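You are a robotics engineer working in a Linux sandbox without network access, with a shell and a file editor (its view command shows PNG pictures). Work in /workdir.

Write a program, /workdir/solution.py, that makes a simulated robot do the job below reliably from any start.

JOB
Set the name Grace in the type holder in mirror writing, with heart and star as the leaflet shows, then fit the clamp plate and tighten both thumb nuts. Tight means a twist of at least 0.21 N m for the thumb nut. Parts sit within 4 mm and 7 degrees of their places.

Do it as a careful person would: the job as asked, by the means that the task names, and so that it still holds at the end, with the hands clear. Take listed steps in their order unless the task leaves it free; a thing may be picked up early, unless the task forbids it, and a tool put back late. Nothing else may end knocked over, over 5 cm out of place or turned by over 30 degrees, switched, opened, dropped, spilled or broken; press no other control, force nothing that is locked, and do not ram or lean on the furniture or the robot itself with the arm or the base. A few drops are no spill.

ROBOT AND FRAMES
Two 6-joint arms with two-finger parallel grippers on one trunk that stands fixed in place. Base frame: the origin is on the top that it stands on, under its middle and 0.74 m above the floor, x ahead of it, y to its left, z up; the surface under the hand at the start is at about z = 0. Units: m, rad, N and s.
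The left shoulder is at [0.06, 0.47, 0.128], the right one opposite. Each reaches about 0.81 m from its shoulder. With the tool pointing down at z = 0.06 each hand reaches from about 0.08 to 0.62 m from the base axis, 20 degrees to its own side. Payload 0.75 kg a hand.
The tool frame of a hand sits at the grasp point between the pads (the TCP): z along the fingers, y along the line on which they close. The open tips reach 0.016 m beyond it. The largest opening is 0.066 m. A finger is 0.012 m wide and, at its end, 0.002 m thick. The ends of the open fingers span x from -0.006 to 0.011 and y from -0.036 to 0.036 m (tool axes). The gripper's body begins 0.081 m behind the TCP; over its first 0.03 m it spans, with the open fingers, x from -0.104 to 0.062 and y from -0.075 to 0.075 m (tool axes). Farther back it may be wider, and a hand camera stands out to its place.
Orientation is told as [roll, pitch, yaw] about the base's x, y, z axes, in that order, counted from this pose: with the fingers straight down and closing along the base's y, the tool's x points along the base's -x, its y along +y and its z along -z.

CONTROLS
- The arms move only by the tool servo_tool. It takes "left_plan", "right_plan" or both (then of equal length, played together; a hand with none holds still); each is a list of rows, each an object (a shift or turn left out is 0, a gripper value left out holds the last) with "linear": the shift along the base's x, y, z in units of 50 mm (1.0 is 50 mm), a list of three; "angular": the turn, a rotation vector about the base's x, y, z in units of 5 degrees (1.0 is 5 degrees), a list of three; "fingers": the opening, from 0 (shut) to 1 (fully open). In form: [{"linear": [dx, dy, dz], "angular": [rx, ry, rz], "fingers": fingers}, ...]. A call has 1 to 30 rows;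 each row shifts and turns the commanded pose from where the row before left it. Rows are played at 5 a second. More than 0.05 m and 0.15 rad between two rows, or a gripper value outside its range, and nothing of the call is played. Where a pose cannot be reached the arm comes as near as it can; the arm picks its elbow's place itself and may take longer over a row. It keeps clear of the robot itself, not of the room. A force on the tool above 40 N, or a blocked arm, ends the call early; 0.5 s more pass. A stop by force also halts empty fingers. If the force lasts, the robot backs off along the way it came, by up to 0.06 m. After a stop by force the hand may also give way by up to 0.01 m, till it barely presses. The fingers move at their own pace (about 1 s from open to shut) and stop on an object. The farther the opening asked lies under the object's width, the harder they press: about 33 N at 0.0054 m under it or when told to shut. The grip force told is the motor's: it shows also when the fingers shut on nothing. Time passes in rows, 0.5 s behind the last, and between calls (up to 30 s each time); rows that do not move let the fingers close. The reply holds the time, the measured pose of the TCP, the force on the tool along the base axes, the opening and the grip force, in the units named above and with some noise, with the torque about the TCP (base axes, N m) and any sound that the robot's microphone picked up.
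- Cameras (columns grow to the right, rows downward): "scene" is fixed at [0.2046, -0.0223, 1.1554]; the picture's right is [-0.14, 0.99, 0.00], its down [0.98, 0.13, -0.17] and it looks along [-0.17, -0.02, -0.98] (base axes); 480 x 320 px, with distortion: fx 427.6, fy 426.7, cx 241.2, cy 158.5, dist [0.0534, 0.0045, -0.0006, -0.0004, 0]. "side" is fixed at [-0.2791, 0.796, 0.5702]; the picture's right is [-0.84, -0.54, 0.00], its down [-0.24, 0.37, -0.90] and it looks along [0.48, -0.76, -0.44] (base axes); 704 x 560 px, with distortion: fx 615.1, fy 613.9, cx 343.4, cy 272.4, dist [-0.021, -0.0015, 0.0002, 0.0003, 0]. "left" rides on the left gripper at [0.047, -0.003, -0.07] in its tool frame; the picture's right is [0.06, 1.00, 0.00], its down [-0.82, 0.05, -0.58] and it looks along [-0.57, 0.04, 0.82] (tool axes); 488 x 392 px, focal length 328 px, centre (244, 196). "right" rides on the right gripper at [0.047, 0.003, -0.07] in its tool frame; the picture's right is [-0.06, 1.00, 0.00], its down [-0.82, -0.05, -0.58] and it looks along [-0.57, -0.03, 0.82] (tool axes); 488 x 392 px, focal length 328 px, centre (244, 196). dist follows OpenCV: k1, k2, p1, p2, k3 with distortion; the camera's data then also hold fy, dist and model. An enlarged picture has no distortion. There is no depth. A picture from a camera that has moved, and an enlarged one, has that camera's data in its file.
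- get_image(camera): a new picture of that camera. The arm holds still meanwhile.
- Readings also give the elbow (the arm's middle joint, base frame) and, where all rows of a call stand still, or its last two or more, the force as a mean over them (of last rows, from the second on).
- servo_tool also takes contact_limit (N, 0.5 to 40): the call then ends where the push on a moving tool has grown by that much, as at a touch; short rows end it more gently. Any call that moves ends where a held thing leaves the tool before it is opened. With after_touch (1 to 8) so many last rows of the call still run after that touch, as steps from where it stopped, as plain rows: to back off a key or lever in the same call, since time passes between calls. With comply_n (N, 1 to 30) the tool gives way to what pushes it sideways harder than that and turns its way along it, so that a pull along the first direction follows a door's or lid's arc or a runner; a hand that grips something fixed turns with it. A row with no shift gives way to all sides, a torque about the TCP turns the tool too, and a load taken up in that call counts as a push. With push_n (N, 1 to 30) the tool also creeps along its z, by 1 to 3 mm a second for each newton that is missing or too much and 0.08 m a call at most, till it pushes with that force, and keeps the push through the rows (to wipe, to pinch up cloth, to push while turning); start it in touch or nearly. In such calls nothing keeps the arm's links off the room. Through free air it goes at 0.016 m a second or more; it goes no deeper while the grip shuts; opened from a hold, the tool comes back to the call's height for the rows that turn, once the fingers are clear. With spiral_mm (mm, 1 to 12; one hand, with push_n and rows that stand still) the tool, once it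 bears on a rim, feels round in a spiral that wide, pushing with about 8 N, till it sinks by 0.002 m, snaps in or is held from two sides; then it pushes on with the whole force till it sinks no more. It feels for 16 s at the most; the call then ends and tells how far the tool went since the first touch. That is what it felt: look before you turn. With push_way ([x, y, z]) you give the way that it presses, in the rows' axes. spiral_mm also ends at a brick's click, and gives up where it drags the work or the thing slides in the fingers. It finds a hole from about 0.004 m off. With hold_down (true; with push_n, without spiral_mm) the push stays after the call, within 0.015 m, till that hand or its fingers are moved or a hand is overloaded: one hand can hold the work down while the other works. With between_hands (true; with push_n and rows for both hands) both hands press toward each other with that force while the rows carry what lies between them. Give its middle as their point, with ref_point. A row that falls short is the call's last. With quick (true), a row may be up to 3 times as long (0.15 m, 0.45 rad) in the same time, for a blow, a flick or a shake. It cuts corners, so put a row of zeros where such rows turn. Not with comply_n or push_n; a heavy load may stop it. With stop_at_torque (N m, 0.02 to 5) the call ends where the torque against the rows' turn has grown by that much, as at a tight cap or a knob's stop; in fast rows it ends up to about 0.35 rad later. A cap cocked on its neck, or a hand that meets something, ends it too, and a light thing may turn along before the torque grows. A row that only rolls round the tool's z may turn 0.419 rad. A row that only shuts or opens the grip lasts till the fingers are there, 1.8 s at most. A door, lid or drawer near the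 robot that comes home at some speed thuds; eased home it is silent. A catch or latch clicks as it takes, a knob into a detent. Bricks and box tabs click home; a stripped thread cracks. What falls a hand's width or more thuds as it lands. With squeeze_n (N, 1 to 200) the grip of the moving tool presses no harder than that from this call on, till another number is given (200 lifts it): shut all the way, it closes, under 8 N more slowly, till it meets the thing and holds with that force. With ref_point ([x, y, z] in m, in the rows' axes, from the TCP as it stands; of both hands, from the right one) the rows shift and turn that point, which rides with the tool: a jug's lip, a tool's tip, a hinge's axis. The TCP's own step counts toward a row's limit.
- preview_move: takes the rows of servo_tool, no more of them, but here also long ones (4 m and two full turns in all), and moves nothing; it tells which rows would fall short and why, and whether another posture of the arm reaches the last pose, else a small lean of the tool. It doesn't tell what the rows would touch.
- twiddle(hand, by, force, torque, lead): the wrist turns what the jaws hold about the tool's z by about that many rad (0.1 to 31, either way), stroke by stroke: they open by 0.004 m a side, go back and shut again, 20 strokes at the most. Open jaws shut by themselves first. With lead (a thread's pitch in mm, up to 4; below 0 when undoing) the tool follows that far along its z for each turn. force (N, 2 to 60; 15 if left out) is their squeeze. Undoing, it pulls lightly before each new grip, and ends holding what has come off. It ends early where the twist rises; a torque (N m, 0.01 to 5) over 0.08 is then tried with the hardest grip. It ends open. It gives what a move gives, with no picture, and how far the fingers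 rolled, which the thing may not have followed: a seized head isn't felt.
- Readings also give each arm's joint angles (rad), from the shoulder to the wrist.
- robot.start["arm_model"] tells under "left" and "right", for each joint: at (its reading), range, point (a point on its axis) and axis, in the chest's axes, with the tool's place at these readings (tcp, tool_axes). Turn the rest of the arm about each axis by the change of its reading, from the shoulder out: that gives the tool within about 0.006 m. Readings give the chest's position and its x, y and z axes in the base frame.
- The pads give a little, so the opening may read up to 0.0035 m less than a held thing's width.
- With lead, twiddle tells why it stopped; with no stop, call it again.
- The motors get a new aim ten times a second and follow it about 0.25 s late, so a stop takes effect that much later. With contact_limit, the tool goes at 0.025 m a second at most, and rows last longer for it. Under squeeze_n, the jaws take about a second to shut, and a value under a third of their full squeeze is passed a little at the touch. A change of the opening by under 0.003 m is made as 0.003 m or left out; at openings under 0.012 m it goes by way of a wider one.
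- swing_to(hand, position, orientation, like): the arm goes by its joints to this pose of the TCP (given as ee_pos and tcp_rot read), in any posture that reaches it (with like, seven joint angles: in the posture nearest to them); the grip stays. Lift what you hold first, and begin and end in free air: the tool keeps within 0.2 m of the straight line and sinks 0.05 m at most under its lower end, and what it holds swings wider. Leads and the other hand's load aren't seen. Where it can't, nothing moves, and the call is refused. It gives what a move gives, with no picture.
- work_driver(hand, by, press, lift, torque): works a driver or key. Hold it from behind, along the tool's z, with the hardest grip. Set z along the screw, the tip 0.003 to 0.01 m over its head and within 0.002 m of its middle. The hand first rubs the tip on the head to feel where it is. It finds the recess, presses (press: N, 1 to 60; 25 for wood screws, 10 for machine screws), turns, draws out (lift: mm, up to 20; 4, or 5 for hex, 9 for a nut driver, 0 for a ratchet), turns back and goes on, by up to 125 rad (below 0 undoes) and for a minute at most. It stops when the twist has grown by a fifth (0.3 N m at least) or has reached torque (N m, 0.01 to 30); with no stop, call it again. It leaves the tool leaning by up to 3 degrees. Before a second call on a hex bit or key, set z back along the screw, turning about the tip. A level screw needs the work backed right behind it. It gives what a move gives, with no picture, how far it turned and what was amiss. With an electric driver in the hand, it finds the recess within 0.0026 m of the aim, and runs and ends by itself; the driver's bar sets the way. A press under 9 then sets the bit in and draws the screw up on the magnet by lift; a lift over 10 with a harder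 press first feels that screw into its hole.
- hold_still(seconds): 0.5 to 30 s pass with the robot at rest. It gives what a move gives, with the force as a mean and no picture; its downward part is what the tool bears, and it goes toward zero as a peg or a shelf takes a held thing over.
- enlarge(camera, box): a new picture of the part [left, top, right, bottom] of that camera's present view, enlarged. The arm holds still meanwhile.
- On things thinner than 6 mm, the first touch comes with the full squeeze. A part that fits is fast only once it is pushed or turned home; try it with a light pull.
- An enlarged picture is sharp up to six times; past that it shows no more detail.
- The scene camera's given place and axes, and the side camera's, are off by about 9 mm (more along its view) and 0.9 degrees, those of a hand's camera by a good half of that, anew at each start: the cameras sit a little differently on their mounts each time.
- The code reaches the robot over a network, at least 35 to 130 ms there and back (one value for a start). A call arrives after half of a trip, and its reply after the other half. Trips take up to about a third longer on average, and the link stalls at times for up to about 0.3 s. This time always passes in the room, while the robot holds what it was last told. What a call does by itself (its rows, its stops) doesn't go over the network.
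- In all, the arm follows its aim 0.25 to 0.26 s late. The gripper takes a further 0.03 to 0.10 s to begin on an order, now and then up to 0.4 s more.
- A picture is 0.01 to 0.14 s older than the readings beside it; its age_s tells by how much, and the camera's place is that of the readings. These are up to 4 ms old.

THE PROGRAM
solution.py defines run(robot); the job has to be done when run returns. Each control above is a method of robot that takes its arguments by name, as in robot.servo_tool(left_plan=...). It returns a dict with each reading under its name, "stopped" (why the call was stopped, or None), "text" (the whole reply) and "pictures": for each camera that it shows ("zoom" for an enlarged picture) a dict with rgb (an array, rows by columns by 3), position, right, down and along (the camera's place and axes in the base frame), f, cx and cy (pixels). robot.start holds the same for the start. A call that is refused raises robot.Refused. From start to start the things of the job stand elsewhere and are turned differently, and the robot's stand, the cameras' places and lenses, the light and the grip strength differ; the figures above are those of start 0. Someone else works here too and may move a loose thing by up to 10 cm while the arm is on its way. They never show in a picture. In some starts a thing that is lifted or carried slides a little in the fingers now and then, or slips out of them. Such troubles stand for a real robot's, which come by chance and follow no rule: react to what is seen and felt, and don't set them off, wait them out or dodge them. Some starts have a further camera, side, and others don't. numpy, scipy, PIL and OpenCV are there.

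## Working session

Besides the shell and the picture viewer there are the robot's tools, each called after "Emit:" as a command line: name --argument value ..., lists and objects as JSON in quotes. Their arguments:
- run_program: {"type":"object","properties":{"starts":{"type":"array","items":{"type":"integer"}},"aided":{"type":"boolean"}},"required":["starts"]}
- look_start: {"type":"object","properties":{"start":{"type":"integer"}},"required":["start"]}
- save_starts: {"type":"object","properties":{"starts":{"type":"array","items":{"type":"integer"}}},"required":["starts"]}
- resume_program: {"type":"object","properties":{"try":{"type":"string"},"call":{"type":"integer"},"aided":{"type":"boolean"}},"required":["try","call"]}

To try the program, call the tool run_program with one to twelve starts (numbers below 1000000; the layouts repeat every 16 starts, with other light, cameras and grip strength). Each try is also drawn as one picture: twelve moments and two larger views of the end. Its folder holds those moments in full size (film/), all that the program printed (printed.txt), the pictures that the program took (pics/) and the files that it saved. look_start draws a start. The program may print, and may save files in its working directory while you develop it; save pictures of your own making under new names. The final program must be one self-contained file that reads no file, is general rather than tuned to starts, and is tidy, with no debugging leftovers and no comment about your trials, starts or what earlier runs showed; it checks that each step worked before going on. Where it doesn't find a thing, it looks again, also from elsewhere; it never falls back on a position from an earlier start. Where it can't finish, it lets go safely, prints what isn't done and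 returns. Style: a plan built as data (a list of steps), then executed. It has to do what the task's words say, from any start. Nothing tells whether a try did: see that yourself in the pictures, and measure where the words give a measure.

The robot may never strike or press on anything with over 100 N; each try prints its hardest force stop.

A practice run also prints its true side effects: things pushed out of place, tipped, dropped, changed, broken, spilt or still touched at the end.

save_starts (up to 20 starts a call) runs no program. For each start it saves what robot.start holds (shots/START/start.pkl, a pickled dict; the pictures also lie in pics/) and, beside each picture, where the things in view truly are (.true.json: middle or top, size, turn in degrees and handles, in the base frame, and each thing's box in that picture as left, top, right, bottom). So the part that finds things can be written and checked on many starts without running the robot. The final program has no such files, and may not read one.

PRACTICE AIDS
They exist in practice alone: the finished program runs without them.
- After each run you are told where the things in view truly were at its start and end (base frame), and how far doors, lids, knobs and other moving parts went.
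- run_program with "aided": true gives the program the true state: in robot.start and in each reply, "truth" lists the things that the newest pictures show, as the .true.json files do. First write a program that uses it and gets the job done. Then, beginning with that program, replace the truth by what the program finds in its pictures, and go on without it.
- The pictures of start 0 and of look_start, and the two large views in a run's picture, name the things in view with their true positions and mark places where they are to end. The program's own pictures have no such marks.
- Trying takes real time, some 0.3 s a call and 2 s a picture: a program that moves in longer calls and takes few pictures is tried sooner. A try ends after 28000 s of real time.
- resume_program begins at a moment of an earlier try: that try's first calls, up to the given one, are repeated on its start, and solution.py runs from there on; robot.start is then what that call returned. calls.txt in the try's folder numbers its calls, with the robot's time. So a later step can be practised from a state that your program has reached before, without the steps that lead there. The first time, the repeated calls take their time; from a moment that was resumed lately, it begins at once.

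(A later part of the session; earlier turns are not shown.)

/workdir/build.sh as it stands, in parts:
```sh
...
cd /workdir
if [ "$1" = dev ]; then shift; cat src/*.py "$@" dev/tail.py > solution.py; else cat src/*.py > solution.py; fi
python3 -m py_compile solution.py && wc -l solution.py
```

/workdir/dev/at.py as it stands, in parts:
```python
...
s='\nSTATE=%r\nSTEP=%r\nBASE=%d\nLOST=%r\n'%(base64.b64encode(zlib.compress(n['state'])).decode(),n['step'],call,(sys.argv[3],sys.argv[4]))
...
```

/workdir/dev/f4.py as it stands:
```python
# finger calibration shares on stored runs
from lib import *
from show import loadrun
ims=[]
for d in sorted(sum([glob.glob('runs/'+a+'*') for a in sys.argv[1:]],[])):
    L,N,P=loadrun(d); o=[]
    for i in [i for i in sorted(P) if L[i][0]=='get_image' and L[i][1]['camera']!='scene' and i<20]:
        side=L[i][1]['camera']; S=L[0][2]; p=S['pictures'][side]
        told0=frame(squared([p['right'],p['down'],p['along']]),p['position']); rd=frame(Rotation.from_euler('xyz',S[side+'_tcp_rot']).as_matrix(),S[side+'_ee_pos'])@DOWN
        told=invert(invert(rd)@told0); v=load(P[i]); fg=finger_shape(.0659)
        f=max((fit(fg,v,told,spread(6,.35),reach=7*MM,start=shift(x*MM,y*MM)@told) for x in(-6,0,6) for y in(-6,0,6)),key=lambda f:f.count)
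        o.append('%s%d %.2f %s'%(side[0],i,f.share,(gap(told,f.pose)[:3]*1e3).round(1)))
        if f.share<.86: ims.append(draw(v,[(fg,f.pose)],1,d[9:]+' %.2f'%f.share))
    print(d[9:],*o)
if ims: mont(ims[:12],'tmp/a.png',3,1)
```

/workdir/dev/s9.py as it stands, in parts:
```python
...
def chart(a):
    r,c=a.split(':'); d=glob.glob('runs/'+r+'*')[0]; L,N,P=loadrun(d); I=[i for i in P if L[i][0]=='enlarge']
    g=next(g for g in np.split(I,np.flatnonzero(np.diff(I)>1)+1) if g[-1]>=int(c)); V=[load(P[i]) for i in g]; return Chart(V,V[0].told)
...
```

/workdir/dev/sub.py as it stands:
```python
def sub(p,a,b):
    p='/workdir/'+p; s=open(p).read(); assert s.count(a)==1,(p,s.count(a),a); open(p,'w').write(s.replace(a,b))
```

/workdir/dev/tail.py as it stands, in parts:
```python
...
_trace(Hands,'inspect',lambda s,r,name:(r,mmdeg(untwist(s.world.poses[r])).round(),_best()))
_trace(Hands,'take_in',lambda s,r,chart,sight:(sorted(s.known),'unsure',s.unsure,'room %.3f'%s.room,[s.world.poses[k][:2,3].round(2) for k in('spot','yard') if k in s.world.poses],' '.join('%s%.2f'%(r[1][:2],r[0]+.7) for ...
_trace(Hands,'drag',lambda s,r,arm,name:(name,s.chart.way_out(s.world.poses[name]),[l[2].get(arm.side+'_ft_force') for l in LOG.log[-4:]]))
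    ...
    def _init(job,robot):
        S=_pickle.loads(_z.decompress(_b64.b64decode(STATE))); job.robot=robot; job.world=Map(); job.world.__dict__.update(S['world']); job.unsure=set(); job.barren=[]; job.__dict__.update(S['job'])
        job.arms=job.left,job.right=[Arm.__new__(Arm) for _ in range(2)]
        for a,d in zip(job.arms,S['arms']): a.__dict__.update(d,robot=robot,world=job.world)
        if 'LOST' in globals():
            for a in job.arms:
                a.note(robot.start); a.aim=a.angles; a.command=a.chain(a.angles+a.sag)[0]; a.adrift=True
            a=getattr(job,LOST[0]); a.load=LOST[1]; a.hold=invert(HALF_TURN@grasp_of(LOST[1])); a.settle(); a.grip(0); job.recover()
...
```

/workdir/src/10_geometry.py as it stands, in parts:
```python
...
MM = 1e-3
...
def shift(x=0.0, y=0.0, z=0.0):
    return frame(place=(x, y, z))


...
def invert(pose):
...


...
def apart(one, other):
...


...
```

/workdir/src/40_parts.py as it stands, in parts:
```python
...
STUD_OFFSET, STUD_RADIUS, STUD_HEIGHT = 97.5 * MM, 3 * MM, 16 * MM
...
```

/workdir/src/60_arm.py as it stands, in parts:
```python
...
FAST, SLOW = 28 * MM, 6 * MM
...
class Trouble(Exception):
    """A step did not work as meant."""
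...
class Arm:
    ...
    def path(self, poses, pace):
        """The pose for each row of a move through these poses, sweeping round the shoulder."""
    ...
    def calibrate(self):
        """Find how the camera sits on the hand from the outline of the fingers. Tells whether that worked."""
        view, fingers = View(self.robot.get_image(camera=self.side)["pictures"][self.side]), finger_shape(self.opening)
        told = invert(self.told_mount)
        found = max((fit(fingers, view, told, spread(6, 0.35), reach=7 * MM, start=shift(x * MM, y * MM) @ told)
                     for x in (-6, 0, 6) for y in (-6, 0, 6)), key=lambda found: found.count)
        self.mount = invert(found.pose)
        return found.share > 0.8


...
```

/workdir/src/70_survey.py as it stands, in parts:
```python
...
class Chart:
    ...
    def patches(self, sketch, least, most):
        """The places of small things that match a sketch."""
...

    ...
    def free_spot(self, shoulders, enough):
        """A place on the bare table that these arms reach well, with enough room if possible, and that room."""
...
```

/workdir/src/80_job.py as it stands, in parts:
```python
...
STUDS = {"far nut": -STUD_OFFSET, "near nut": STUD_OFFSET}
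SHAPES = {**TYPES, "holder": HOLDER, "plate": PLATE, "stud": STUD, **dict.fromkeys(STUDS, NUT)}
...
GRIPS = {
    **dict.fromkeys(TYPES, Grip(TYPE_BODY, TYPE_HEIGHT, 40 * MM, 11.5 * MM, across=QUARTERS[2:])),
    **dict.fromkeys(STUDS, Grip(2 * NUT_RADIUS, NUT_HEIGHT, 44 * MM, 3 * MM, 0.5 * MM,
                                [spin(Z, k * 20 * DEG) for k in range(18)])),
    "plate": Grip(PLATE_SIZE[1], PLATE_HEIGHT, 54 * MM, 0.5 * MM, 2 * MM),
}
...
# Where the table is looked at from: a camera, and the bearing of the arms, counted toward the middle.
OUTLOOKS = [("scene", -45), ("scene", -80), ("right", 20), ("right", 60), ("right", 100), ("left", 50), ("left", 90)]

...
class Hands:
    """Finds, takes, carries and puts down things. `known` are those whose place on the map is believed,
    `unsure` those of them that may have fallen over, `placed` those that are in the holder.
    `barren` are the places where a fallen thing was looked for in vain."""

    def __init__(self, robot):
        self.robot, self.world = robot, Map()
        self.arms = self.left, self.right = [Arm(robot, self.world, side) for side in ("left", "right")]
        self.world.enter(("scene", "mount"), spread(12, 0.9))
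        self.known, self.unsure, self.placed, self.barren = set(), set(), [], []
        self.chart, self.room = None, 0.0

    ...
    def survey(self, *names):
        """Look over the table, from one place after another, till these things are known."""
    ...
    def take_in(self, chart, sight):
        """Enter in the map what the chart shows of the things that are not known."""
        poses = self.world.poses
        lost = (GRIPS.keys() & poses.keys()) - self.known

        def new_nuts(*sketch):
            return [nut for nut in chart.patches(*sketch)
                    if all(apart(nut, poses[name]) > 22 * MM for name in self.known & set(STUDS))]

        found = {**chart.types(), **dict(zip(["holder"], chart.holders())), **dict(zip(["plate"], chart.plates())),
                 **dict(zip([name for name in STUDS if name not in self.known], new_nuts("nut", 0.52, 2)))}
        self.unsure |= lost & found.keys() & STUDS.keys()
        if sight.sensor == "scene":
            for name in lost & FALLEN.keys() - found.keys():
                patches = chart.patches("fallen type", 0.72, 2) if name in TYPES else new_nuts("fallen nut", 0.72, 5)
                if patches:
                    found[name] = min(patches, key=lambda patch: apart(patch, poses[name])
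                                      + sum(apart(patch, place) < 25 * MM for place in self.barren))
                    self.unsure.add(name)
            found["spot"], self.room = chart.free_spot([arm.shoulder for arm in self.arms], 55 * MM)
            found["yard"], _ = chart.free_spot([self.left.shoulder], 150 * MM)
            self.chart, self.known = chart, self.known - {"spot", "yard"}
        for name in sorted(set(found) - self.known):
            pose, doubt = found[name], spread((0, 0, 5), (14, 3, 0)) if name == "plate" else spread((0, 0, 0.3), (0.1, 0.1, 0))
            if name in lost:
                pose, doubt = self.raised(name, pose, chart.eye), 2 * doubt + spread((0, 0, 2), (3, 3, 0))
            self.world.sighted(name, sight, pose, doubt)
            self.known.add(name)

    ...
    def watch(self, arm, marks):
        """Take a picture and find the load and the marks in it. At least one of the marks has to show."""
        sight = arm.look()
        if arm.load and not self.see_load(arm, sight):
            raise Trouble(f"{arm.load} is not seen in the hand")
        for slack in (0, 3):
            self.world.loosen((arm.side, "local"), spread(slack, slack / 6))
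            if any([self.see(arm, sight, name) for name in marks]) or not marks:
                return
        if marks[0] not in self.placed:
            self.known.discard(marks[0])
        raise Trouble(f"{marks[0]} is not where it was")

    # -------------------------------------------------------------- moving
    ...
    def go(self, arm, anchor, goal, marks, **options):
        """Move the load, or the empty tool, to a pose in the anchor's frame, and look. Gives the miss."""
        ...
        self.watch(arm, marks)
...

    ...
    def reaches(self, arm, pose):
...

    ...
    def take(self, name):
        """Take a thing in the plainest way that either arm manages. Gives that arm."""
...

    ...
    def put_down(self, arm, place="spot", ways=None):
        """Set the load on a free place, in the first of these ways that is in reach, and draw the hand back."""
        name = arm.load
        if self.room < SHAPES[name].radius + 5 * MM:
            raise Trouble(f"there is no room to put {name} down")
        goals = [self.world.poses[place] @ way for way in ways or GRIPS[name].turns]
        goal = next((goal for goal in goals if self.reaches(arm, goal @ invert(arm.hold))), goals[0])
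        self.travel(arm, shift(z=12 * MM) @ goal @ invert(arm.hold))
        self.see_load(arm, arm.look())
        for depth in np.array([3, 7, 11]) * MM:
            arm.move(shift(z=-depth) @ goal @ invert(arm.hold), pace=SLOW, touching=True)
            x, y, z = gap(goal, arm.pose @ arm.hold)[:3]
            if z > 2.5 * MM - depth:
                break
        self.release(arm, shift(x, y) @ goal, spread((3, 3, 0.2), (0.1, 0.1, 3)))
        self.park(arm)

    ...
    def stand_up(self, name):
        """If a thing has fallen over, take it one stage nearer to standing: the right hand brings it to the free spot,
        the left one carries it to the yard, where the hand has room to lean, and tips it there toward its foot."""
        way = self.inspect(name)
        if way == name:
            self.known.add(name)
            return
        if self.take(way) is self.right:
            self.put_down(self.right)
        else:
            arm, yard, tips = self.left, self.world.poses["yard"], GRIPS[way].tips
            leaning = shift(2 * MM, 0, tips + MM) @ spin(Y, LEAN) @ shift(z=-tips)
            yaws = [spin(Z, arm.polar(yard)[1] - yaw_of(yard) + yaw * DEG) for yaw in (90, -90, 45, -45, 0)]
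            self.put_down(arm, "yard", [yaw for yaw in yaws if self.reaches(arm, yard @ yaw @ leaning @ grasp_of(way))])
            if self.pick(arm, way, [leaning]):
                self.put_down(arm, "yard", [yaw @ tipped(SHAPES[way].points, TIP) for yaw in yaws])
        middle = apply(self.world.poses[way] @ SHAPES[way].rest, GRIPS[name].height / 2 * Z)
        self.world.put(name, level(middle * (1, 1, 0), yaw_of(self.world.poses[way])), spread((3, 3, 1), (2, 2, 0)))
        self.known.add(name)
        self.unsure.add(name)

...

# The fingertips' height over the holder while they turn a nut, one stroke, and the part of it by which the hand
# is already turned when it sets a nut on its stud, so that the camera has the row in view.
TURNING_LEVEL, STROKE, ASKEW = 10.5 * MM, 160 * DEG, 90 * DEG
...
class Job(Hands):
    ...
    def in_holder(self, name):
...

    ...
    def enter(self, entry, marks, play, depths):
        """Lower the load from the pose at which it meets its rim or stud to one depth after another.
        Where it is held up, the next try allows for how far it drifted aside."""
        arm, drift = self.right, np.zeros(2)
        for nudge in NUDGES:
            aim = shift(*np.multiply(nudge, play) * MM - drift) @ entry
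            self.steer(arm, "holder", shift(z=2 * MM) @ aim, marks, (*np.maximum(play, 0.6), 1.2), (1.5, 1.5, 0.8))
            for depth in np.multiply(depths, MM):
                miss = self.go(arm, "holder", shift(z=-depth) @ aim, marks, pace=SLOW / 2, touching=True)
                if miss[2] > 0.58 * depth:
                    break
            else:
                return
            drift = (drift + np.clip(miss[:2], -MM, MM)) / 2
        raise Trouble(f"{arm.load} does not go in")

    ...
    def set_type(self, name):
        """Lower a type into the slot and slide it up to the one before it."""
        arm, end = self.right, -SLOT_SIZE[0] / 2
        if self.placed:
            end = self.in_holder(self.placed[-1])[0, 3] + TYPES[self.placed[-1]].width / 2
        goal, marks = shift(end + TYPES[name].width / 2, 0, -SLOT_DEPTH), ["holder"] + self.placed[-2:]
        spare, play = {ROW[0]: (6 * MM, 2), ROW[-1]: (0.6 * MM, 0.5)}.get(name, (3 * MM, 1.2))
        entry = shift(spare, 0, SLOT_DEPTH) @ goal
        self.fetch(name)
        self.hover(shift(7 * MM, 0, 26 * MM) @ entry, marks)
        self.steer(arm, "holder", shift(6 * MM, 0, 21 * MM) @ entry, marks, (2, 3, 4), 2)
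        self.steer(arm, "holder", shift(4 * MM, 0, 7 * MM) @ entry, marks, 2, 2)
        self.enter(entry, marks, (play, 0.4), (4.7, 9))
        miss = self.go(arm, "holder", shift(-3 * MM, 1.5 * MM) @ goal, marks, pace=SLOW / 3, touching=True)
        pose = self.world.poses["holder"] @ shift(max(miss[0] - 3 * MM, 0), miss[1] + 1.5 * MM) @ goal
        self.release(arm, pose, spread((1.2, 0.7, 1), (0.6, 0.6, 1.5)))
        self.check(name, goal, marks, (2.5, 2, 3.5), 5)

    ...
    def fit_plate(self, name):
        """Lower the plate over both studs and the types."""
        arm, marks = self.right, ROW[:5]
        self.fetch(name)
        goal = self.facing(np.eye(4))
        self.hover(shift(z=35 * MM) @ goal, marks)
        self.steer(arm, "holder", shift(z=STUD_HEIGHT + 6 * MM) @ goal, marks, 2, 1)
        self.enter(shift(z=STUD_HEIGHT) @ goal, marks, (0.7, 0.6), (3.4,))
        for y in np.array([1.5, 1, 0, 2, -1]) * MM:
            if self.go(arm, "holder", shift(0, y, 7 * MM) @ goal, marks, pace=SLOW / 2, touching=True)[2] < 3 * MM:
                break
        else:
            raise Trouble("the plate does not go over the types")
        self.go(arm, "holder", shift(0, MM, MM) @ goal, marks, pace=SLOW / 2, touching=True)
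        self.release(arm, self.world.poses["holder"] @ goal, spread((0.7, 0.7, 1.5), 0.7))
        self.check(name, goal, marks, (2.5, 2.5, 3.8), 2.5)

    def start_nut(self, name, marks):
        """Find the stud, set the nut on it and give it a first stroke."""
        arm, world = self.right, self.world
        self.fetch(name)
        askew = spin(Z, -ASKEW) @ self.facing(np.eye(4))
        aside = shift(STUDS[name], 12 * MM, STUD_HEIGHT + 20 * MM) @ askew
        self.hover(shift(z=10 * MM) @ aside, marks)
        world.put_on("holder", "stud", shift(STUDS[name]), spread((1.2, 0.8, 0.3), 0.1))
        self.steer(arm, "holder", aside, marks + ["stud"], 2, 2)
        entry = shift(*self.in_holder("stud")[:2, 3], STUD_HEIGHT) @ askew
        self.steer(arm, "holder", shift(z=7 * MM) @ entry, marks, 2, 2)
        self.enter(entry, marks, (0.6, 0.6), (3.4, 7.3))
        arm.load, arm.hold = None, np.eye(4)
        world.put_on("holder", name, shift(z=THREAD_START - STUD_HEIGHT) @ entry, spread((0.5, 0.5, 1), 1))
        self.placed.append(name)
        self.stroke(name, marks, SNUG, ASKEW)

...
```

View /workdir/tmp/a.png

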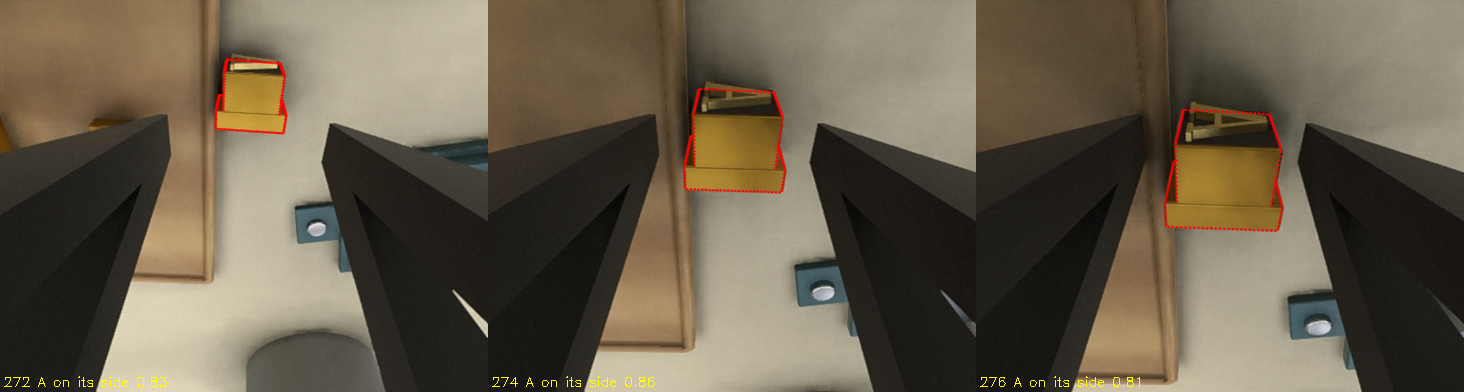

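```bash
cd /workdir && cat dev/ent.py; V=1 python3 dev/ent.py 042 043 044 2>&1 | grep -i -E "nut" | cut -c1-330
```

```text
import re,glob,sys
import numpy as np
for f in sorted(sum([glob.glob('runs/%s*/trace.txt'%r) for r in sys.argv[1:]],[])):
    step=None; out=[]; cur=None
    for l in open(f):
        if 'STEP' in l: step=l.split('STEP')[1].strip().split()[-2:]; cur=None
        if '  enter' in l:
            e=np.array([float(x) for x in re.findall(r'-?\d+\.?\d*',l.split('enter')[1])]); cur=[step,e,[]]; out.append(cur); prev=None
        elif cur and ' go r holder' in l:
            g,m=[np.array([float(x) for x in s.split()]) for s in re.findall(r'\[([^\]]*)\]',l)[:2]]
            dz=g[2]-cur[1][2]
            if -5<dz<-3: cur[2].append((g[:2]-cur[1][:2],prev[:2],m[:3]))
            prev=m
        elif 'stroke' in l or 'check' in l: cur=None
    print(f.split('/')[1],' '.join('%s:%d'%(o[0][-2] if o[0][-1]=='nut' else o[0][-1],len(o[2])) for o in out))
    for o in out:
        if len(o[2])>1 and len(sys.argv)<0: pass
        if (o[0][-1] in('nut','plate')) and 'V' in __import__('os').environ:
            print('    ',o[0],o[1][:2],' | '.join('%+.1f%+.1f > %+.1f%+.1f z%.1f'%(*(a+p),*(a+m[:2]),m[2]) for a,p,m in o[2][:6]))
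     ['far', 'nut'] [-98.8  -0.4] +0.7+0.0 > +0.5+0.2 z-0.1
     ['near', 'nut'] [98.6 -1.2] +0.3-0.2 > +0.3+0.2 z-0.1
     ['far', 'nut'] [-97.8  -0. ] +0.5-0.4 > +0.0-0.6 z0.0
     ['near', 'nut'] [99.4  0.6] -0.1+0.1 > +0.0-1.1 z-0.2
     ['far', 'nut'] [-98.8  -0.1] +0.0-0.2 > +0.0-0.1 z-1.2
     ['near', 'nut'] [98.1  0.5] +0.7-0.6 > -1.2+0.9 z4.6 | +0.5+0.5 > -1.2+1.5 z4.6 | -0.1-0.3 > -0.2-0.6 z-0.6
     ['far', 'nut'] [-98.9   0. ] +0.0+0.0 > +0.2-0.4 z-0.9
     ['near', 'nut'] [97.8  0.3] +0.4-0.4 > -0.5+0.3 z4.4 | -0.2+0.1 > -0.1-0.9 z0.1
     ['far', 'nut'] [-98.6   0.1] +0.5-0.2 > +0.7-0.6 z1.6
     ['near', 'nut'] [98.5  0.6] +0.1+0.4 > +0.0-0.4 z-1.3
     ['far', 'nut'] [-98.5   0.2] +0.6-0.8 > -0.6-0.3 z3.8 | +0.5-0.5 > -0.7-0.4 z3.7 | +0.2+0.3 > -0.7+0.2 z3.9 | -0.7+0.7 > -2.0+1.0 z4.4 | -0.4-0.4 > -0.8-0.2 z3.9 | -0.4+0.7 > -0.9+0.2 z4.2
     ['far', 'nut'] [-98.3   0.3] -0.7-0.7 > -0.6-0.2 z3.4 | -0.5-0.7 > -0.8-0.1 z3.7 | +0.4-0.4 > -0.7-0.1 z3.7 | -1.0+0.0 > -2.2+0.6 z4.3 | -0.2-0.1 > -1.7+0.1 z4.2 | +0.6+0.6 > -2.0+1.0 z4.2
     ['far', 'nut'] [-98.3   0.2] -0.2-0.4 > -0.1-0.5 z-0.9
     ['near', 'nut'] [98.4  0.1] -0.4+0.0 > -0.5+0.2 z4.0 | -0.3-0.4 > -0.6-0.5 z1.5
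     ['far', 'nut'] [-98.3   0.4] +0.0-0.7 > -1.1+0.8 z5.4 | +0.1-0.3 > -0.1-0.9 z0.4
     ['near', 'nut'] [98.3  0.2] -0.2+0.4 > -0.1-0.8 z-0.5
     ['far', 'nut'] [-99.1   0. ] +0.5-0.1 > -0.2-0.3 z-0.1
     ['near', 'nut'] [98.  -0.4] +0.4+0.3 > -0.2+0.6 z3.4 | -0.3+0.3 > +0.3-0.8 z0.4
     ['far', 'nut'] [-98.3   0.2] +0.4-0.4 > +0.4-0.4 z0.8
     ['near', 'nut'] [98.4 -0.2] +0.0+0.1 > -0.1-0.4 z-0.6
     ['far', 'nut'] [-97.7   0.3] -0.2+0.3 > -0.4-0.3 z3.7 | +0.2+0.3 > -0.8+1.1 z4.6 | +0.8-0.6 > +0.7-0.9 z1.2
     ['near', 'nut'] [99.4 -0. ] -0.5+0.0 > -0.5+0.2 z1.9
     ['far', 'nut'] [-98.    0.1] -0.9+0.0 > -1.1+0.7 z4.3 | +0.4-0.4 > -0.4-0.3 z0.4
     ['near', 'nut'] [97.5  0. ] -0.4+0.4 > -0.7+1.4 z4.1 | -0.0-1.0 > -0.8-0.8 z4.1 | +1.2+0.0 > +1.1-0.2 z3.2 | +0.3-0.7 > -0.4+0.5 z4.1 | -0.0-1.6 > -1.2+0.9 z4.2 | +1.2+0.1 > +1.0+0.1 z3.7
     ['far', 'nut'] [-99.1  -0.1] -0.7-0.7 > -0.3+0.2 z-0.2
     ['near', 'nut'] [97.6  0.1] +0.5+0.2 > +0.0+1.5 z4.7 | -0.2-0.4 > -0.1-1.2 z0.1
     ['far', 'nut'] [-98.1  -0. ] +0.0-0.3 > +0.2-0.6 z-0.6
     ['near', 'nut'] [99.4  0.2] -0.1+0.4 > +0.0-0.2 z-1.3
     ['far', 'nut'] [-98.1   0.1] -0.1-0.4 > -0.7+1.0 z4.6 | +1.0-1.2 > +0.1-0.7 z-0.4
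     ['near', 'nut'] [98.7  0.1] +0.8+0.2 > +0.4+1.4 z4.3 | -1.0+0.2 > -0.5+0.2 z4.0 | +0.4-0.8 > +0.1-0.6 z0.9
     ['far', 'nut'] [-98.1   0.8] -0.5+0.2 > -1.2+0.7 z5.2 | +0.4-0.2 > +0.0-0.7 z0.2
     ['near', 'nut'] [98.8 -0.1] +0.6-0.1 > -0.4+0.2 z3.8 | -0.1+0.4 > -0.4+0.7 z3.1 | +0.7-0.1 > +0.3+0.6 z3.6 | +0.6-1.4 > -0.3-0.4 z0.8
     ['far', 'nut'] [-97.8  -0.1] +0.4-0.5 > +0.0-0.8 z-0.0
     ['near', 'nut'] [99.2  0. ] +0.2-0.1 > -0.2-1.0 z0.2
     ['far', 'nut'] [-99.    0.2] -0.1+1.0 > -0.5+0.5 z3.8 | +0.3-0.4 > +0.1-0.5 z-2.0
     ['near', 'nut'] [97.7  0. ] -0.6-0.7 > +0.0-0.8 z-0.6
     ['far', 'nut'] [-97.5   0.2] +0.3+0.5 > -0.1+1.5 z4.5 | -0.4+0.1 > +0.0-0.8 z-0.3
     ['near', 'nut'] [99.7  0.5] -0.3+0.1 > -0.2+0.0 z0.6
     ['far', 'nut'] [-99.1  -0.2] -0.4+0.0 > +0.0-0.2 z-1.6
     ['near', 'nut'] [97.7  0. ] -0.3-0.7 > +0.2-0.1 z1.1
     ['far', 'nut'] [-98.7   0. ] +0.3-0.6 > +0.3-0.9 z0.6
     ['near', 'nut'] [98.7  0.1] -0.1+0.2 > +0.3+0.0 z0.8
     ['far', 'nut'] [-97.7   0.4] -0.6+0.0 > -1.0+0.7 z4.9 | +0.8-0.3 > +0.4-1.1 z1.9
     ['near', 'nut'] [99.1 -0.1] +0.7-0.5 > -0.2-0.8 z-0.2
     ['far', 'nut'] [-97.6   0.1] +0.0-0.1 > +0.2-0.6 z-0.7
     ['near', 'nut'] [99.6  0.3] -0.3+0.1 > -0.3+0.4 z2.0 | +0.6-0.2 > +0.2+0.0 z-0.3
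     ['far', 'nut'] [-97.2   0.2] -0.3+0.4 > -0.2-0.7 z0.4
     ['near', 'nut'] [99.2  0.3] +0.2+0.1 > +0.1-0.8 z-0.4
     ['far', 'nut'] [-97.6   0.2] +0.0+0.4 > -1.4+1.1 z5.5 | +0.4-1.0 > +0.1-0.9 z0.6 | +0.8+0.2 > +0.6+0.5 z5.8 | -0.4-0.2 > +0.2-0.8 z0.6 | -0.0-1.0 > -0.0-0.7 z0.7 | -0.0-0.1 > -0.2-0.3 z1.6
     ['far', 'nut'] [-97.4   1.3] +0.5+0.1 > -0.4+1.3 z4.5 | -0.3-0.7 > -0.2-1.0 z0.1
     ['near', 'nut'] [99.6  0.2] +0.5+0.4 > -0.8+1.9 z3.9 | -0.3-0.3 > +0.0-0.8 z0.5
     ['far', 'nut'] [-98.    0.3] +0.6+0.2 > -1.5+1.7 z4.3 | +0.6-0.5 > -0.3-0.5 z0.8
     ['near', 'nut'] [99.5 -0.5] -0.2+0.2 > +0.3-0.6 z0.1
     ['far', 'nut'] [-98.8   0.4] -0.1-0.2 > +0.2-0.5 z-1.1
     ['near', 'nut'] [98.2 -0.2] -0.2-0.7 > -0.1-0.5 z-0.8
```

```bash
cd /workdir && V=1 python3 dev/ent.py 042 043 044 2>&1 | grep -E "plate'|^0" | cut -c1-250
```

```text
042_start112 star:1 E:1 C:1 A:1 R:1 G:1 heart:1 plate:1 far:1 near:1
     ['clamp', 'plate'] [0. 0.] +0.0+0.1 > +0.4+0.4 z0.0
042_start113 star:1 E:1 C:1 A:1 R:1 G:1 heart:1 plate:1 far:1 near:1
     ['clamp', 'plate'] [0. 0.] +0.7+0.0 > +0.4+0.7 z0.8
042_start114 star:1 E:1 C:1 A:1 R:1 G:1 heart:1 plate:1 far:1 near:3
     ['clamp', 'plate'] [0. 0.] -0.5-0.3 > +0.9-0.9 z1.1
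042_start115 star:1 E:1 C:1 A:1 R:1 G:1 heart:1 plate:1 far:1 near:2
     ['clamp', 'plate'] [0. 0.] +0.6-0.2 > +0.8-0.4 z-0.8
042_start116 star:1 E:1 C:1 A:1 R:1 G:1 heart:1 plate:1 far:1 near:1
     ['clamp', 'plate'] [0. 0.] -0.7+0.5 > +0.2+0.7 z-0.2
042_start117 star:1 E:1 C:1 A:1 R:1 G:1 heart:1 heart:1 plate:1 far:12 far:12 far:1 near:2
     ['clamp', 'plate'] [0. 0.] -0.1-0.2 > +0.8-0.4 z-0.2
043_start118 star:1 E:1 C:1 A:1 R:1 G:1 heart:1 plate:1 far:2 near:1
     ['clamp', 'plate'] [0. 0.] +0.4+0.6 > -0.4+0.7 z-0.3
043_start119 star:1 E:1 C:1 A:1 R:1 G:1 heart:1 plate:1 far:1 near:2
     ['clamp', 'plate'] [0. 0.] +0.5+0.0 > -0.5+0.5 z1.0
043_start120 star:1 E:1 C:1 A:1 R:1 G:1 heart:1 plate:1 far:1 near:1
     ['clamp', 'plate'] [0. 0.] -0.7+0.1 > +0.7+0.3 z0.8
043_start121 star:1 E:1 C:1 A:1 R:1 G:1 heart:1 plate:2 far:3 near:1
     ['clamp', 'plate'] [0. 0.] -0.8-0.2 > -1.5+0.4 z4.4 | +0.4-0.3 > +0.6-0.1 z-0.8
043_start122 star:1 E:1 C:1 A:1 R:1 G:1 heart:1 plate:1 far:2 near:8
     ['clamp', 'plate'] [0. 0.] +0.4-0.2 > +1.0-0.2 z-1.7
043_start123 star:1 E:1 C:1 A:1 R:1 G:1 heart:1 plate:1 far:1 near:2
     ['clamp', 'plate'] [0. 0.] +0.1+0.0 > +0.1-0.4 z0.6
043_start124 star:1 E:1 C:1 A:1 R:1 G:1 heart:1 plate:2 far:1 near:1
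     ['clamp', 'plate'] [0. 0.] +0.2+0.8 > -0.1+1.4 z3.6 | +0.6-0.7 > +0.7+0.1 z-0.3
043_start125 star:1 E:1 C:1 A:1 R:1 G:1 heart:1 plate:1 far:2 near:3
     ['clamp', 'plate'] [0. 0.] +0.0+0.4 > +0.0-0.2 z-2.0
043_start126 star:1 E:1 C:1 A:1 R:1 G:1 heart:1 plate:1 far:2 near:4
     ['clamp', 'plate'] [0. 0.] -0.4-0.2 > +0.3-0.3 z-0.1
043_start127 star:1 E:1 C:1 A:1 R:1 G:1 heart:1 plate:1 far:1 near:1
     ['clamp', 'plate'] [0. 0.] +0.1-0.5 > +0.5-0.9 z0.3
044_start128 star:1 E:1 C:1 A:1 R:1 G:1 heart:1 plate:1 far:2 near:1
     ['clamp', 'plate'] [0. 0.] +0.6+0.9 > +0.2-0.4 z-1.5
044_start129 star:1 E:1 C:1 A:1 R:1 G:1 heart:1 plate:1 far:2 near:1
     ['clamp', 'plate'] [0. 0.] +0.0+0.1 > +0.9+0.5 z0.5
044_start130 star:1 E:1 C:1 A:1 R:1 G:1 heart:1
044_start131 star:1 E:1 C:1 A:1 R:1 G:1 heart:1 plate:1 far:1 near:1
     ['clamp', 'plate'] [0. 0.] -0.3+0.6 > +0.4-0.4 z-0.9
044_start132 star:1 E:1 C:1 A:1 R:1 G:1 heart:1 plate:1 far:1 near:1
     ['clamp', 'plate'] [0. 0.] +0.7+1.1 > +0.6+0.1 z0.4
044_start133 star:1 E:1 C:1
044_start134 star:1 E:1 C:1 A:1 R:1 G:1 heart:1 plate:1 far:2 near:1
     ['clamp', 'plate'] [0. 0.] -0.2+0.4 > +0.4-0.2 z-0.1
044_start135 star:1 E:1 C:1 A:1 R:1 G:1 heart:1 plate:6 far:1 near:2
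     ['clamp', 'plate'] [0. 0.] -0.6+0.1 > -1.0+0.3 z4.1 | +0.4+0.2 > +0.8+0.6 z3.7 | -0.2+0.4 > -0.1+0.4 z6.3 | -0.8+0.0 > -1.2+0.3 z4.5 | +0.8-1.0 > -0.9+0.3 z4.9 | +0.3+0.6 > +1.3-0.4 z0.3
044_start136 star:1 E:1 C:1 A:1 R:1 G:1 heart:1 plate:2 far:1 near:1
     ['clamp', 'plate'] [0. 0.] -0.1-0.5 > -1.0+0.7 z4.7 | +0.6-0.2 > +0.2+0.6 z1.6
044_start137 star:1 E:1 C:1 A:1 R:1 G:1 heart:1 plate:3 far:12 far:2 near:2
     ['clamp', 'plate'] [0. 0.] -0.6-0.5 > -2.3-0.3 z5.0 | -0.5+0.1 > -1.7+0.1 z5.6 | +0.8-0.3 > +0.6-0.1 z1.2
044_start138 star:1 E:1 C:1 A:1 R:1 G:1 heart:1 plate:1 far:2 near:1
     ['clamp', 'plate'] [0. 0.] +0.7-0.1 > +1.0-0.5 z-1.6
044_start139 star:1 E:1 C:1 A:1 R:1 G:1 heart:1 plate:1 far:1 near:1
     ['clamp', 'plate'] [0. 0.] -0.6-0.2 > -0.4+0.0 z-0.3
```

```bash
cd /workdir && grep -H "## .*left the tool" runs/03[2-4]*/trace.txt runs/04[2-4]*/trace.txt | sed 's/runs.//;s/.trace.txt//;s/: stopped in/ /;s/(.*//' ; echo; grep -H "##" runs/04[2-4]*/trace.txt | grep -v -E "left the tool|Done|start130|start133" | sed 's/runs.//;s/.trace.txt//' | cut -c1-150
```

```text
033_start79:133 t153 ## set the type C: the left arm was stopped  row 10 
033_start90:299 t356 ## set the type R: the right arm was stopped  row 4 
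033_start90:486 t585 ## fit the clamp plate: the right arm was stopped  row 4 
034_start102:292 t350 ## set the type R: the right arm was stopped  row 5 
034_start103:64 t84 ## set the type star: the right arm was stopped  row 6 
034_start110:188 t212 ## set the type A: the right arm was stopped  row 5 
042_start114:274 t335 ## set the type R: the left arm was stopped  row 5 
042_start115:259 t313 ## set the type A: the left arm was stopped  row 8 
042_start116:422 t521 ## fit the clamp plate: the right arm was stopped  row 14 
043_start121:359 t451 ## set the type heart: the right arm was stopped  row 5 
043_start124:69 t91 ## set the type star: the right arm was stopped  row 5 
043_start124:392 t505 ## set the type G: the left arm was stopped  row 5 
043_start124:437 t562 ## set the type G: the left arm was stopped  row 10 
043_start125:306 t358 ## set the type G: the left arm was stopped  row 10 
044_start129:233 t281 ## set the type R: the left arm was stopped  row 5 
044_start129:444 t547 ## fit the clamp plate: the right arm was stopped  row 14 
044_start133:232 t287 ## set the type A: the left arm was stopped  row 12 
044_start137:82 t98 ## set the type E: the left arm was stopped  row 6 

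042_start113:198 t235 ## set the type A: A is not where it was
042_start115:67 t85 ## set the type star: star is not where it was
042_start115:301 t370 ## set the type A: the fingers had no room round A
042_start116:464 t576 ## fit the clamp plate: the fingers did not close on plate
042_start116:471 t583 ## fit the clamp plate: plate is not where it was
042_start117:430 t502 ## set the type heart: heart does not sit right
042_start117:604 t666 ## screw on the far nut: far nut does not go in
042_start117:688 t732 ## screw on the far nut: far nut does not go in
043_start119:166 t218 ## set the type C: C is not where it was
043_start119:286 t334 ## set the type C: cannot find C
043_start119:405 t452 ## set the type C: cannot find C
043_start119:477 t535 ## set the type C: C is not where it was
043_start122:84 t109 ## set the type E: E is not where it was
043_start127:47 t55 ## set the type star: the fingers did not close on star
043_start127:667 t776 ## screw on the near nut: the fingers had no room round near nut
043_start127:718 t849 ## screw on the near nut: the fingers had no room round near nut
044_start128:228 t274 ## set the type A: A is not where it was
044_start129:479 t601 ## fit the clamp plate: the fingers had no room round plate
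044_start129:519 t657 ## fit the clamp plate: the fingers did not close on plate
044_start129:526 t663 ## fit the clamp plate: plate is not where it was
044_start137:632 t751 ## screw on the far nut: far nut does not go in
044_start139:297 t372 ## set the type G: G is not where it was
```

```bash
cd /workdir && python3 - <<'E'
import sys; sys.path.insert(0,'dev')
from sub import sub
J='src/80_job.py'
sub(J,'''        """Lower the load from the pose at which it meets its rim or stud to one depth after another.
        Where it is held up, the next try allows for how far it drifted aside."""''','''        """Lower the load from the pose at which it meets its rim or stud to one depth after another, each with the
        millimetres by which it may fall short. Where it is held up, the next try allows for how far it drifted aside."""''')
sub(J,'''            for depth in np.multiply(depths, MM):
                miss = self.go(arm, "holder", shift(z=-depth) @ aim, marks, pace=SLOW / 2, touching=True)
                if miss[2] > 0.58 * depth:''','''            for depth, short in np.multiply(depths, MM):
                miss = self.go(arm, "holder", shift(z=-depth) @ aim, marks, pace=SLOW / 2, touching=True)
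                if miss[2] > short:''')
sub(J,'(play, 0.4), (4.7, 9))','(play, 0.4), [(4.7, 2.7), (9, 5.2)])')
sub(J,'self.enter(shift(z=STUD_HEIGHT) @ goal, marks, (0.7, 0.6), (3.4,))','self.enter(shift(*PLATE_AIM, STUD_HEIGHT) @ goal, marks, (0.7, 0.6), [(3.4, 2.3)])')
sub(J,'''        entry = shift(*self.in_holder("stud")[:2, 3], STUD_HEIGHT) @ askew''','''        entry = shift(*self.in_holder("stud")[:2, 3] + NUT_AIM, STUD_HEIGHT) @ askew''')
sub(J,'(0.6, 0.6), (3.4, 7.3))','(0.6, 0.6), [(3.4, 2.4), (7.3, 5.3)])')
sub(J,'''
# The fingertips' height over''','''# How far off the studs the held plate and a held nut look to the camera when they are centred on them.
PLATE_AIM, NUT_AIM = np.array([(0.4, 0), (0.2, -0.5)]) * MM

# The fingertips' height over''')
# put_down
sub(J,'''        """Set the load on a free place, in the first of these ways that is in reach, and draw the hand back."""
        name = arm.load
        if self.room < SHAPES[name].radius + 5 * MM:
            raise Trouble(f"there is no room to put {name} down")
        goals = [self.world.poses[place] @ way for way in ways or GRIPS[name].turns]
        goal = next((goal for goal in goals if self.reaches(arm, goal @ invert(arm.hold))), goals[0])
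''','''        """Set the load on a free place, in the first of these ways that is in reach, and draw the hand back.
        If there is no room even at a second look, it goes back to where it was taken."""
        name, needed = arm.load, SHAPES[arm.load].radius + 2 * MM
        if self.room[place] < needed:
            self.known.discard(place)
        self.survey(place)
        goals = [self.world.poses[place] @ way for way in ways or GRIPS[name].turns]
        if self.room[place] < needed:
            goals = [self.world.poses[name]]
        goal = next((goal for goal in goals if self.reaches(arm, goal @ invert(arm.hold))), goals[0])
''')
sub(J,'self.chart, self.room = None, 0.0','self.chart, self.room = None, {}')
sub(J,'''            found["spot"], self.room = chart.free_spot([arm.shoulder for arm in self.arms], 55 * MM)
            found["yard"], _ = chart.free_spot([self.left.shoulder], 150 * MM)
''','''            for place, arms, enough in (("spot", self.arms, 55 * MM), ("yard", [self.left], 150 * MM)):
                found[place], self.room[place] = chart.free_spot([arm.shoulder for arm in arms], enough)
''')
sub(J,'''        if self.take(way) is self.right:
            self.put_down(self.right)
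        else:
            arm, yard, tips = self.left, self.world.poses["yard"], GRIPS[way].tips
''','''        arm = self.take(way)
        self.known.discard("spot")
        if arm is self.right:
            self.put_down(arm)
        else:
            yard, tips = self.world.poses["yard"], GRIPS[way].tips
''')
sub(J,'''        def new_nuts(*sketch):
            return [nut for nut in chart.patches(*sketch)
                    if all(apart(nut, poses[name]) > 22 * MM for name in self.known & set(STUDS))]
''','''        def vain_looks(pose):
            return sum(apart(pose, place) < 25 * MM for place in self.barren)

        def new_nuts(*sketch):
            return [nut for nut in chart.patches(*sketch) if vain_looks(nut) < 2
                    and all(apart(nut, poses[name]) > 22 * MM for name in self.known & set(STUDS))]
''')
sub(J,'new_nuts("nut", 0.52, 2)','new_nuts("nut", 0.6, 4)')
sub(J,'''key=lambda patch: apart(patch, poses[name])
                                      + sum(apart(patch, place) < 25 * MM for place in self.barren))''','''key=lambda patch: apart(patch, poses[name]) + vain_looks(patch))''')
sub(J,'''        if marks[0] not in self.placed:
            self.known.discard(marks[0])
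''','''        if marks[0] not in self.placed:
            self.known.discard(marks[0])
            self.barren.append(self.world.poses[marks[0]])
''')
sub(J,'`barren` are the places where a fallen thing was looked for in vain.','`barren` are the places where something was looked for in vain.')
sub(J,'''OUTLOOKS = [("scene", -45), ("scene", -80), ("right", 20), ("right", 60), ("right", 100), ("left", 50), ("left", 90)]''',
'''OUTLOOKS = [("scene", -45), ("scene", -80), *product(["right"], (25, 50, 75, 100, 0)), *product(["left"], (50, 75, 100))]''')
sub('src/60_arm.py','''start=shift(x * MM, y * MM) @ told)
                     for x in (-6, 0, 6) for y in (-6, 0, 6)), key=lambda found: found.count)''','''start=shift(*np.multiply(offset, MM)) @ told)
                     for offset in product((-6, 0, 6), (-6, 0, 6), (-14, 0, 14))), key=lambda found: found.count)''')
sub('dev/tail.py',"'room %.3f'%s.room","'room %s'%np.round(list(s.room.values()),3)")
sub('dev/tail.py',"job.__dict__.update(S['job'])","job.__dict__.update(S['job']); job.room=job.room if isinstance(job.room,dict) else dict(spot=job.room,yard=.15)")
sub('dev/f4.py',"shift(x*MM,y*MM)@told) for x in(-6,0,6) for y in(-6,0,6))","shift(x*MM,y*MM,z*MM)@told) for x in(-6,0,6) for y in(-6,0,6) for z in(-14,0,14))")
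E
python3 dev/f4.py 044; cat dev/at.py dev/resume.py
```

```text
start128 l4 1.00 [-2.9  3.3  5.3] r5 1.00 [-2.8 -1.8  4.8]
start129 l3 0.98 [-1.2  6.6 -0.3] r4 1.00 [ 0.2  5.6 -5.5]
start130 l3 0.99 [  6.1  -0.2 -11.8] r4 1.00 [-0.8  2.1 10.5]
start131 l3 0.98 [ 2.9 -3.8 -0. ] r4 0.99 [ 0.9  1.3 -4.1]
start132 l3 0.97 [ 4.3  1.2 -8. ] r4 1.00 [ 4.  -3.4  2. ]
start133 l3 0.98 [  1.2   0.5 -20.7] r4 1.00 [-4.3  5.8 -1. ] l7 0.97 [  1.2   0.5 -20.7] r8 1.00 [-4.3  5.8 -1. ] l11 1.00 [  1.2   0.5 -20.7] r12 0.99 [-4.3  5.8 -1. ] l19 0.99 [  1.2   0.5 -20.7]
start134 l3 0.98 [-1.8  0.1  2.1] r4 1.00 [-1.4 -1.6  9.2]
start135 l3 0.99 [ 1.2  3.6 -7.5] r4 1.00 [0.7 0.5 4. ]
start136 l3 0.98 [ 2.9 -4.5 -8.8] r4 1.00 [-4.8 -2.5 -8. ]
start137 l3 0.98 [0.9 4.3 6.3] r4 1.00 [-2.  -3.2  3.1]
start138 l3 0.94 [0.6 4.5 5.5] r4 1.00 [-0.4 -1.5  1.3]
start139 l3 0.98 [-1.3  0.9  5.6] r4 1.00 [ 1.7 -2.7 -3.3]
# python3 dev/at.py RUN CALL ARM LOAD ["until words"] [extra files]: build a dev program that goes on after trouble at that call
import sys,glob,pickle,base64,zlib,os
d=glob.glob('/workdir/runs/'+sys.argv[1]+'*')[0]; L,N=pickle.load(open(d+'/log.pkl','rb')); call=int(sys.argv[2])
n=[n for n in N if n['kind']=='state' and n['call']<=call][-1]
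s='\nSTATE=%r\nSTEP=%r\nBASE=%d\nLOST=%r\n'%(base64.b64encode(zlib.compress(n['state'])).decode(),n['step'],call,(sys.argv[3],sys.argv[4]))
s+='UNTIL=%r\n'%(sys.argv[5] if len(sys.argv)>5 and sys.argv[5] else n['step'])
open('/workdir/tmp/state.py','w').write(s); os.system('/workdir/build.sh dev tmp/state.py '+' '.join(sys.argv[6:])); print('resume',os.path.basename(d),call,n['step'])
# python3 dev/resume.py RUN "step words" ["until words"] [extra files] : build a dev program that starts at that step
import sys,glob,pickle,base64,zlib,os
d=glob.glob('/workdir/runs/'+sys.argv[1]+'*')[0]; L,N=pickle.load(open(d+'/log.pkl','rb'))
n=[n for n in N if n['kind']=='state' and sys.argv[2] in n['step']][0]
s='\nSTATE=%r\nSTEP=%r\nBASE=%d\n'%(base64.b64encode(zlib.compress(n['state'])).decode(),n['step'],n['call'])
if len(sys.argv)>3 and sys.argv[3]: s+='UNTIL=%r\n'%sys.argv[3]
open('/workdir/tmp/state.py','w').write(s); os.system('/workdir/build.sh dev tmp/state.py '+' '.join(sys.argv[4:])); print('resume',os.path.basename(d),n['call'])
```

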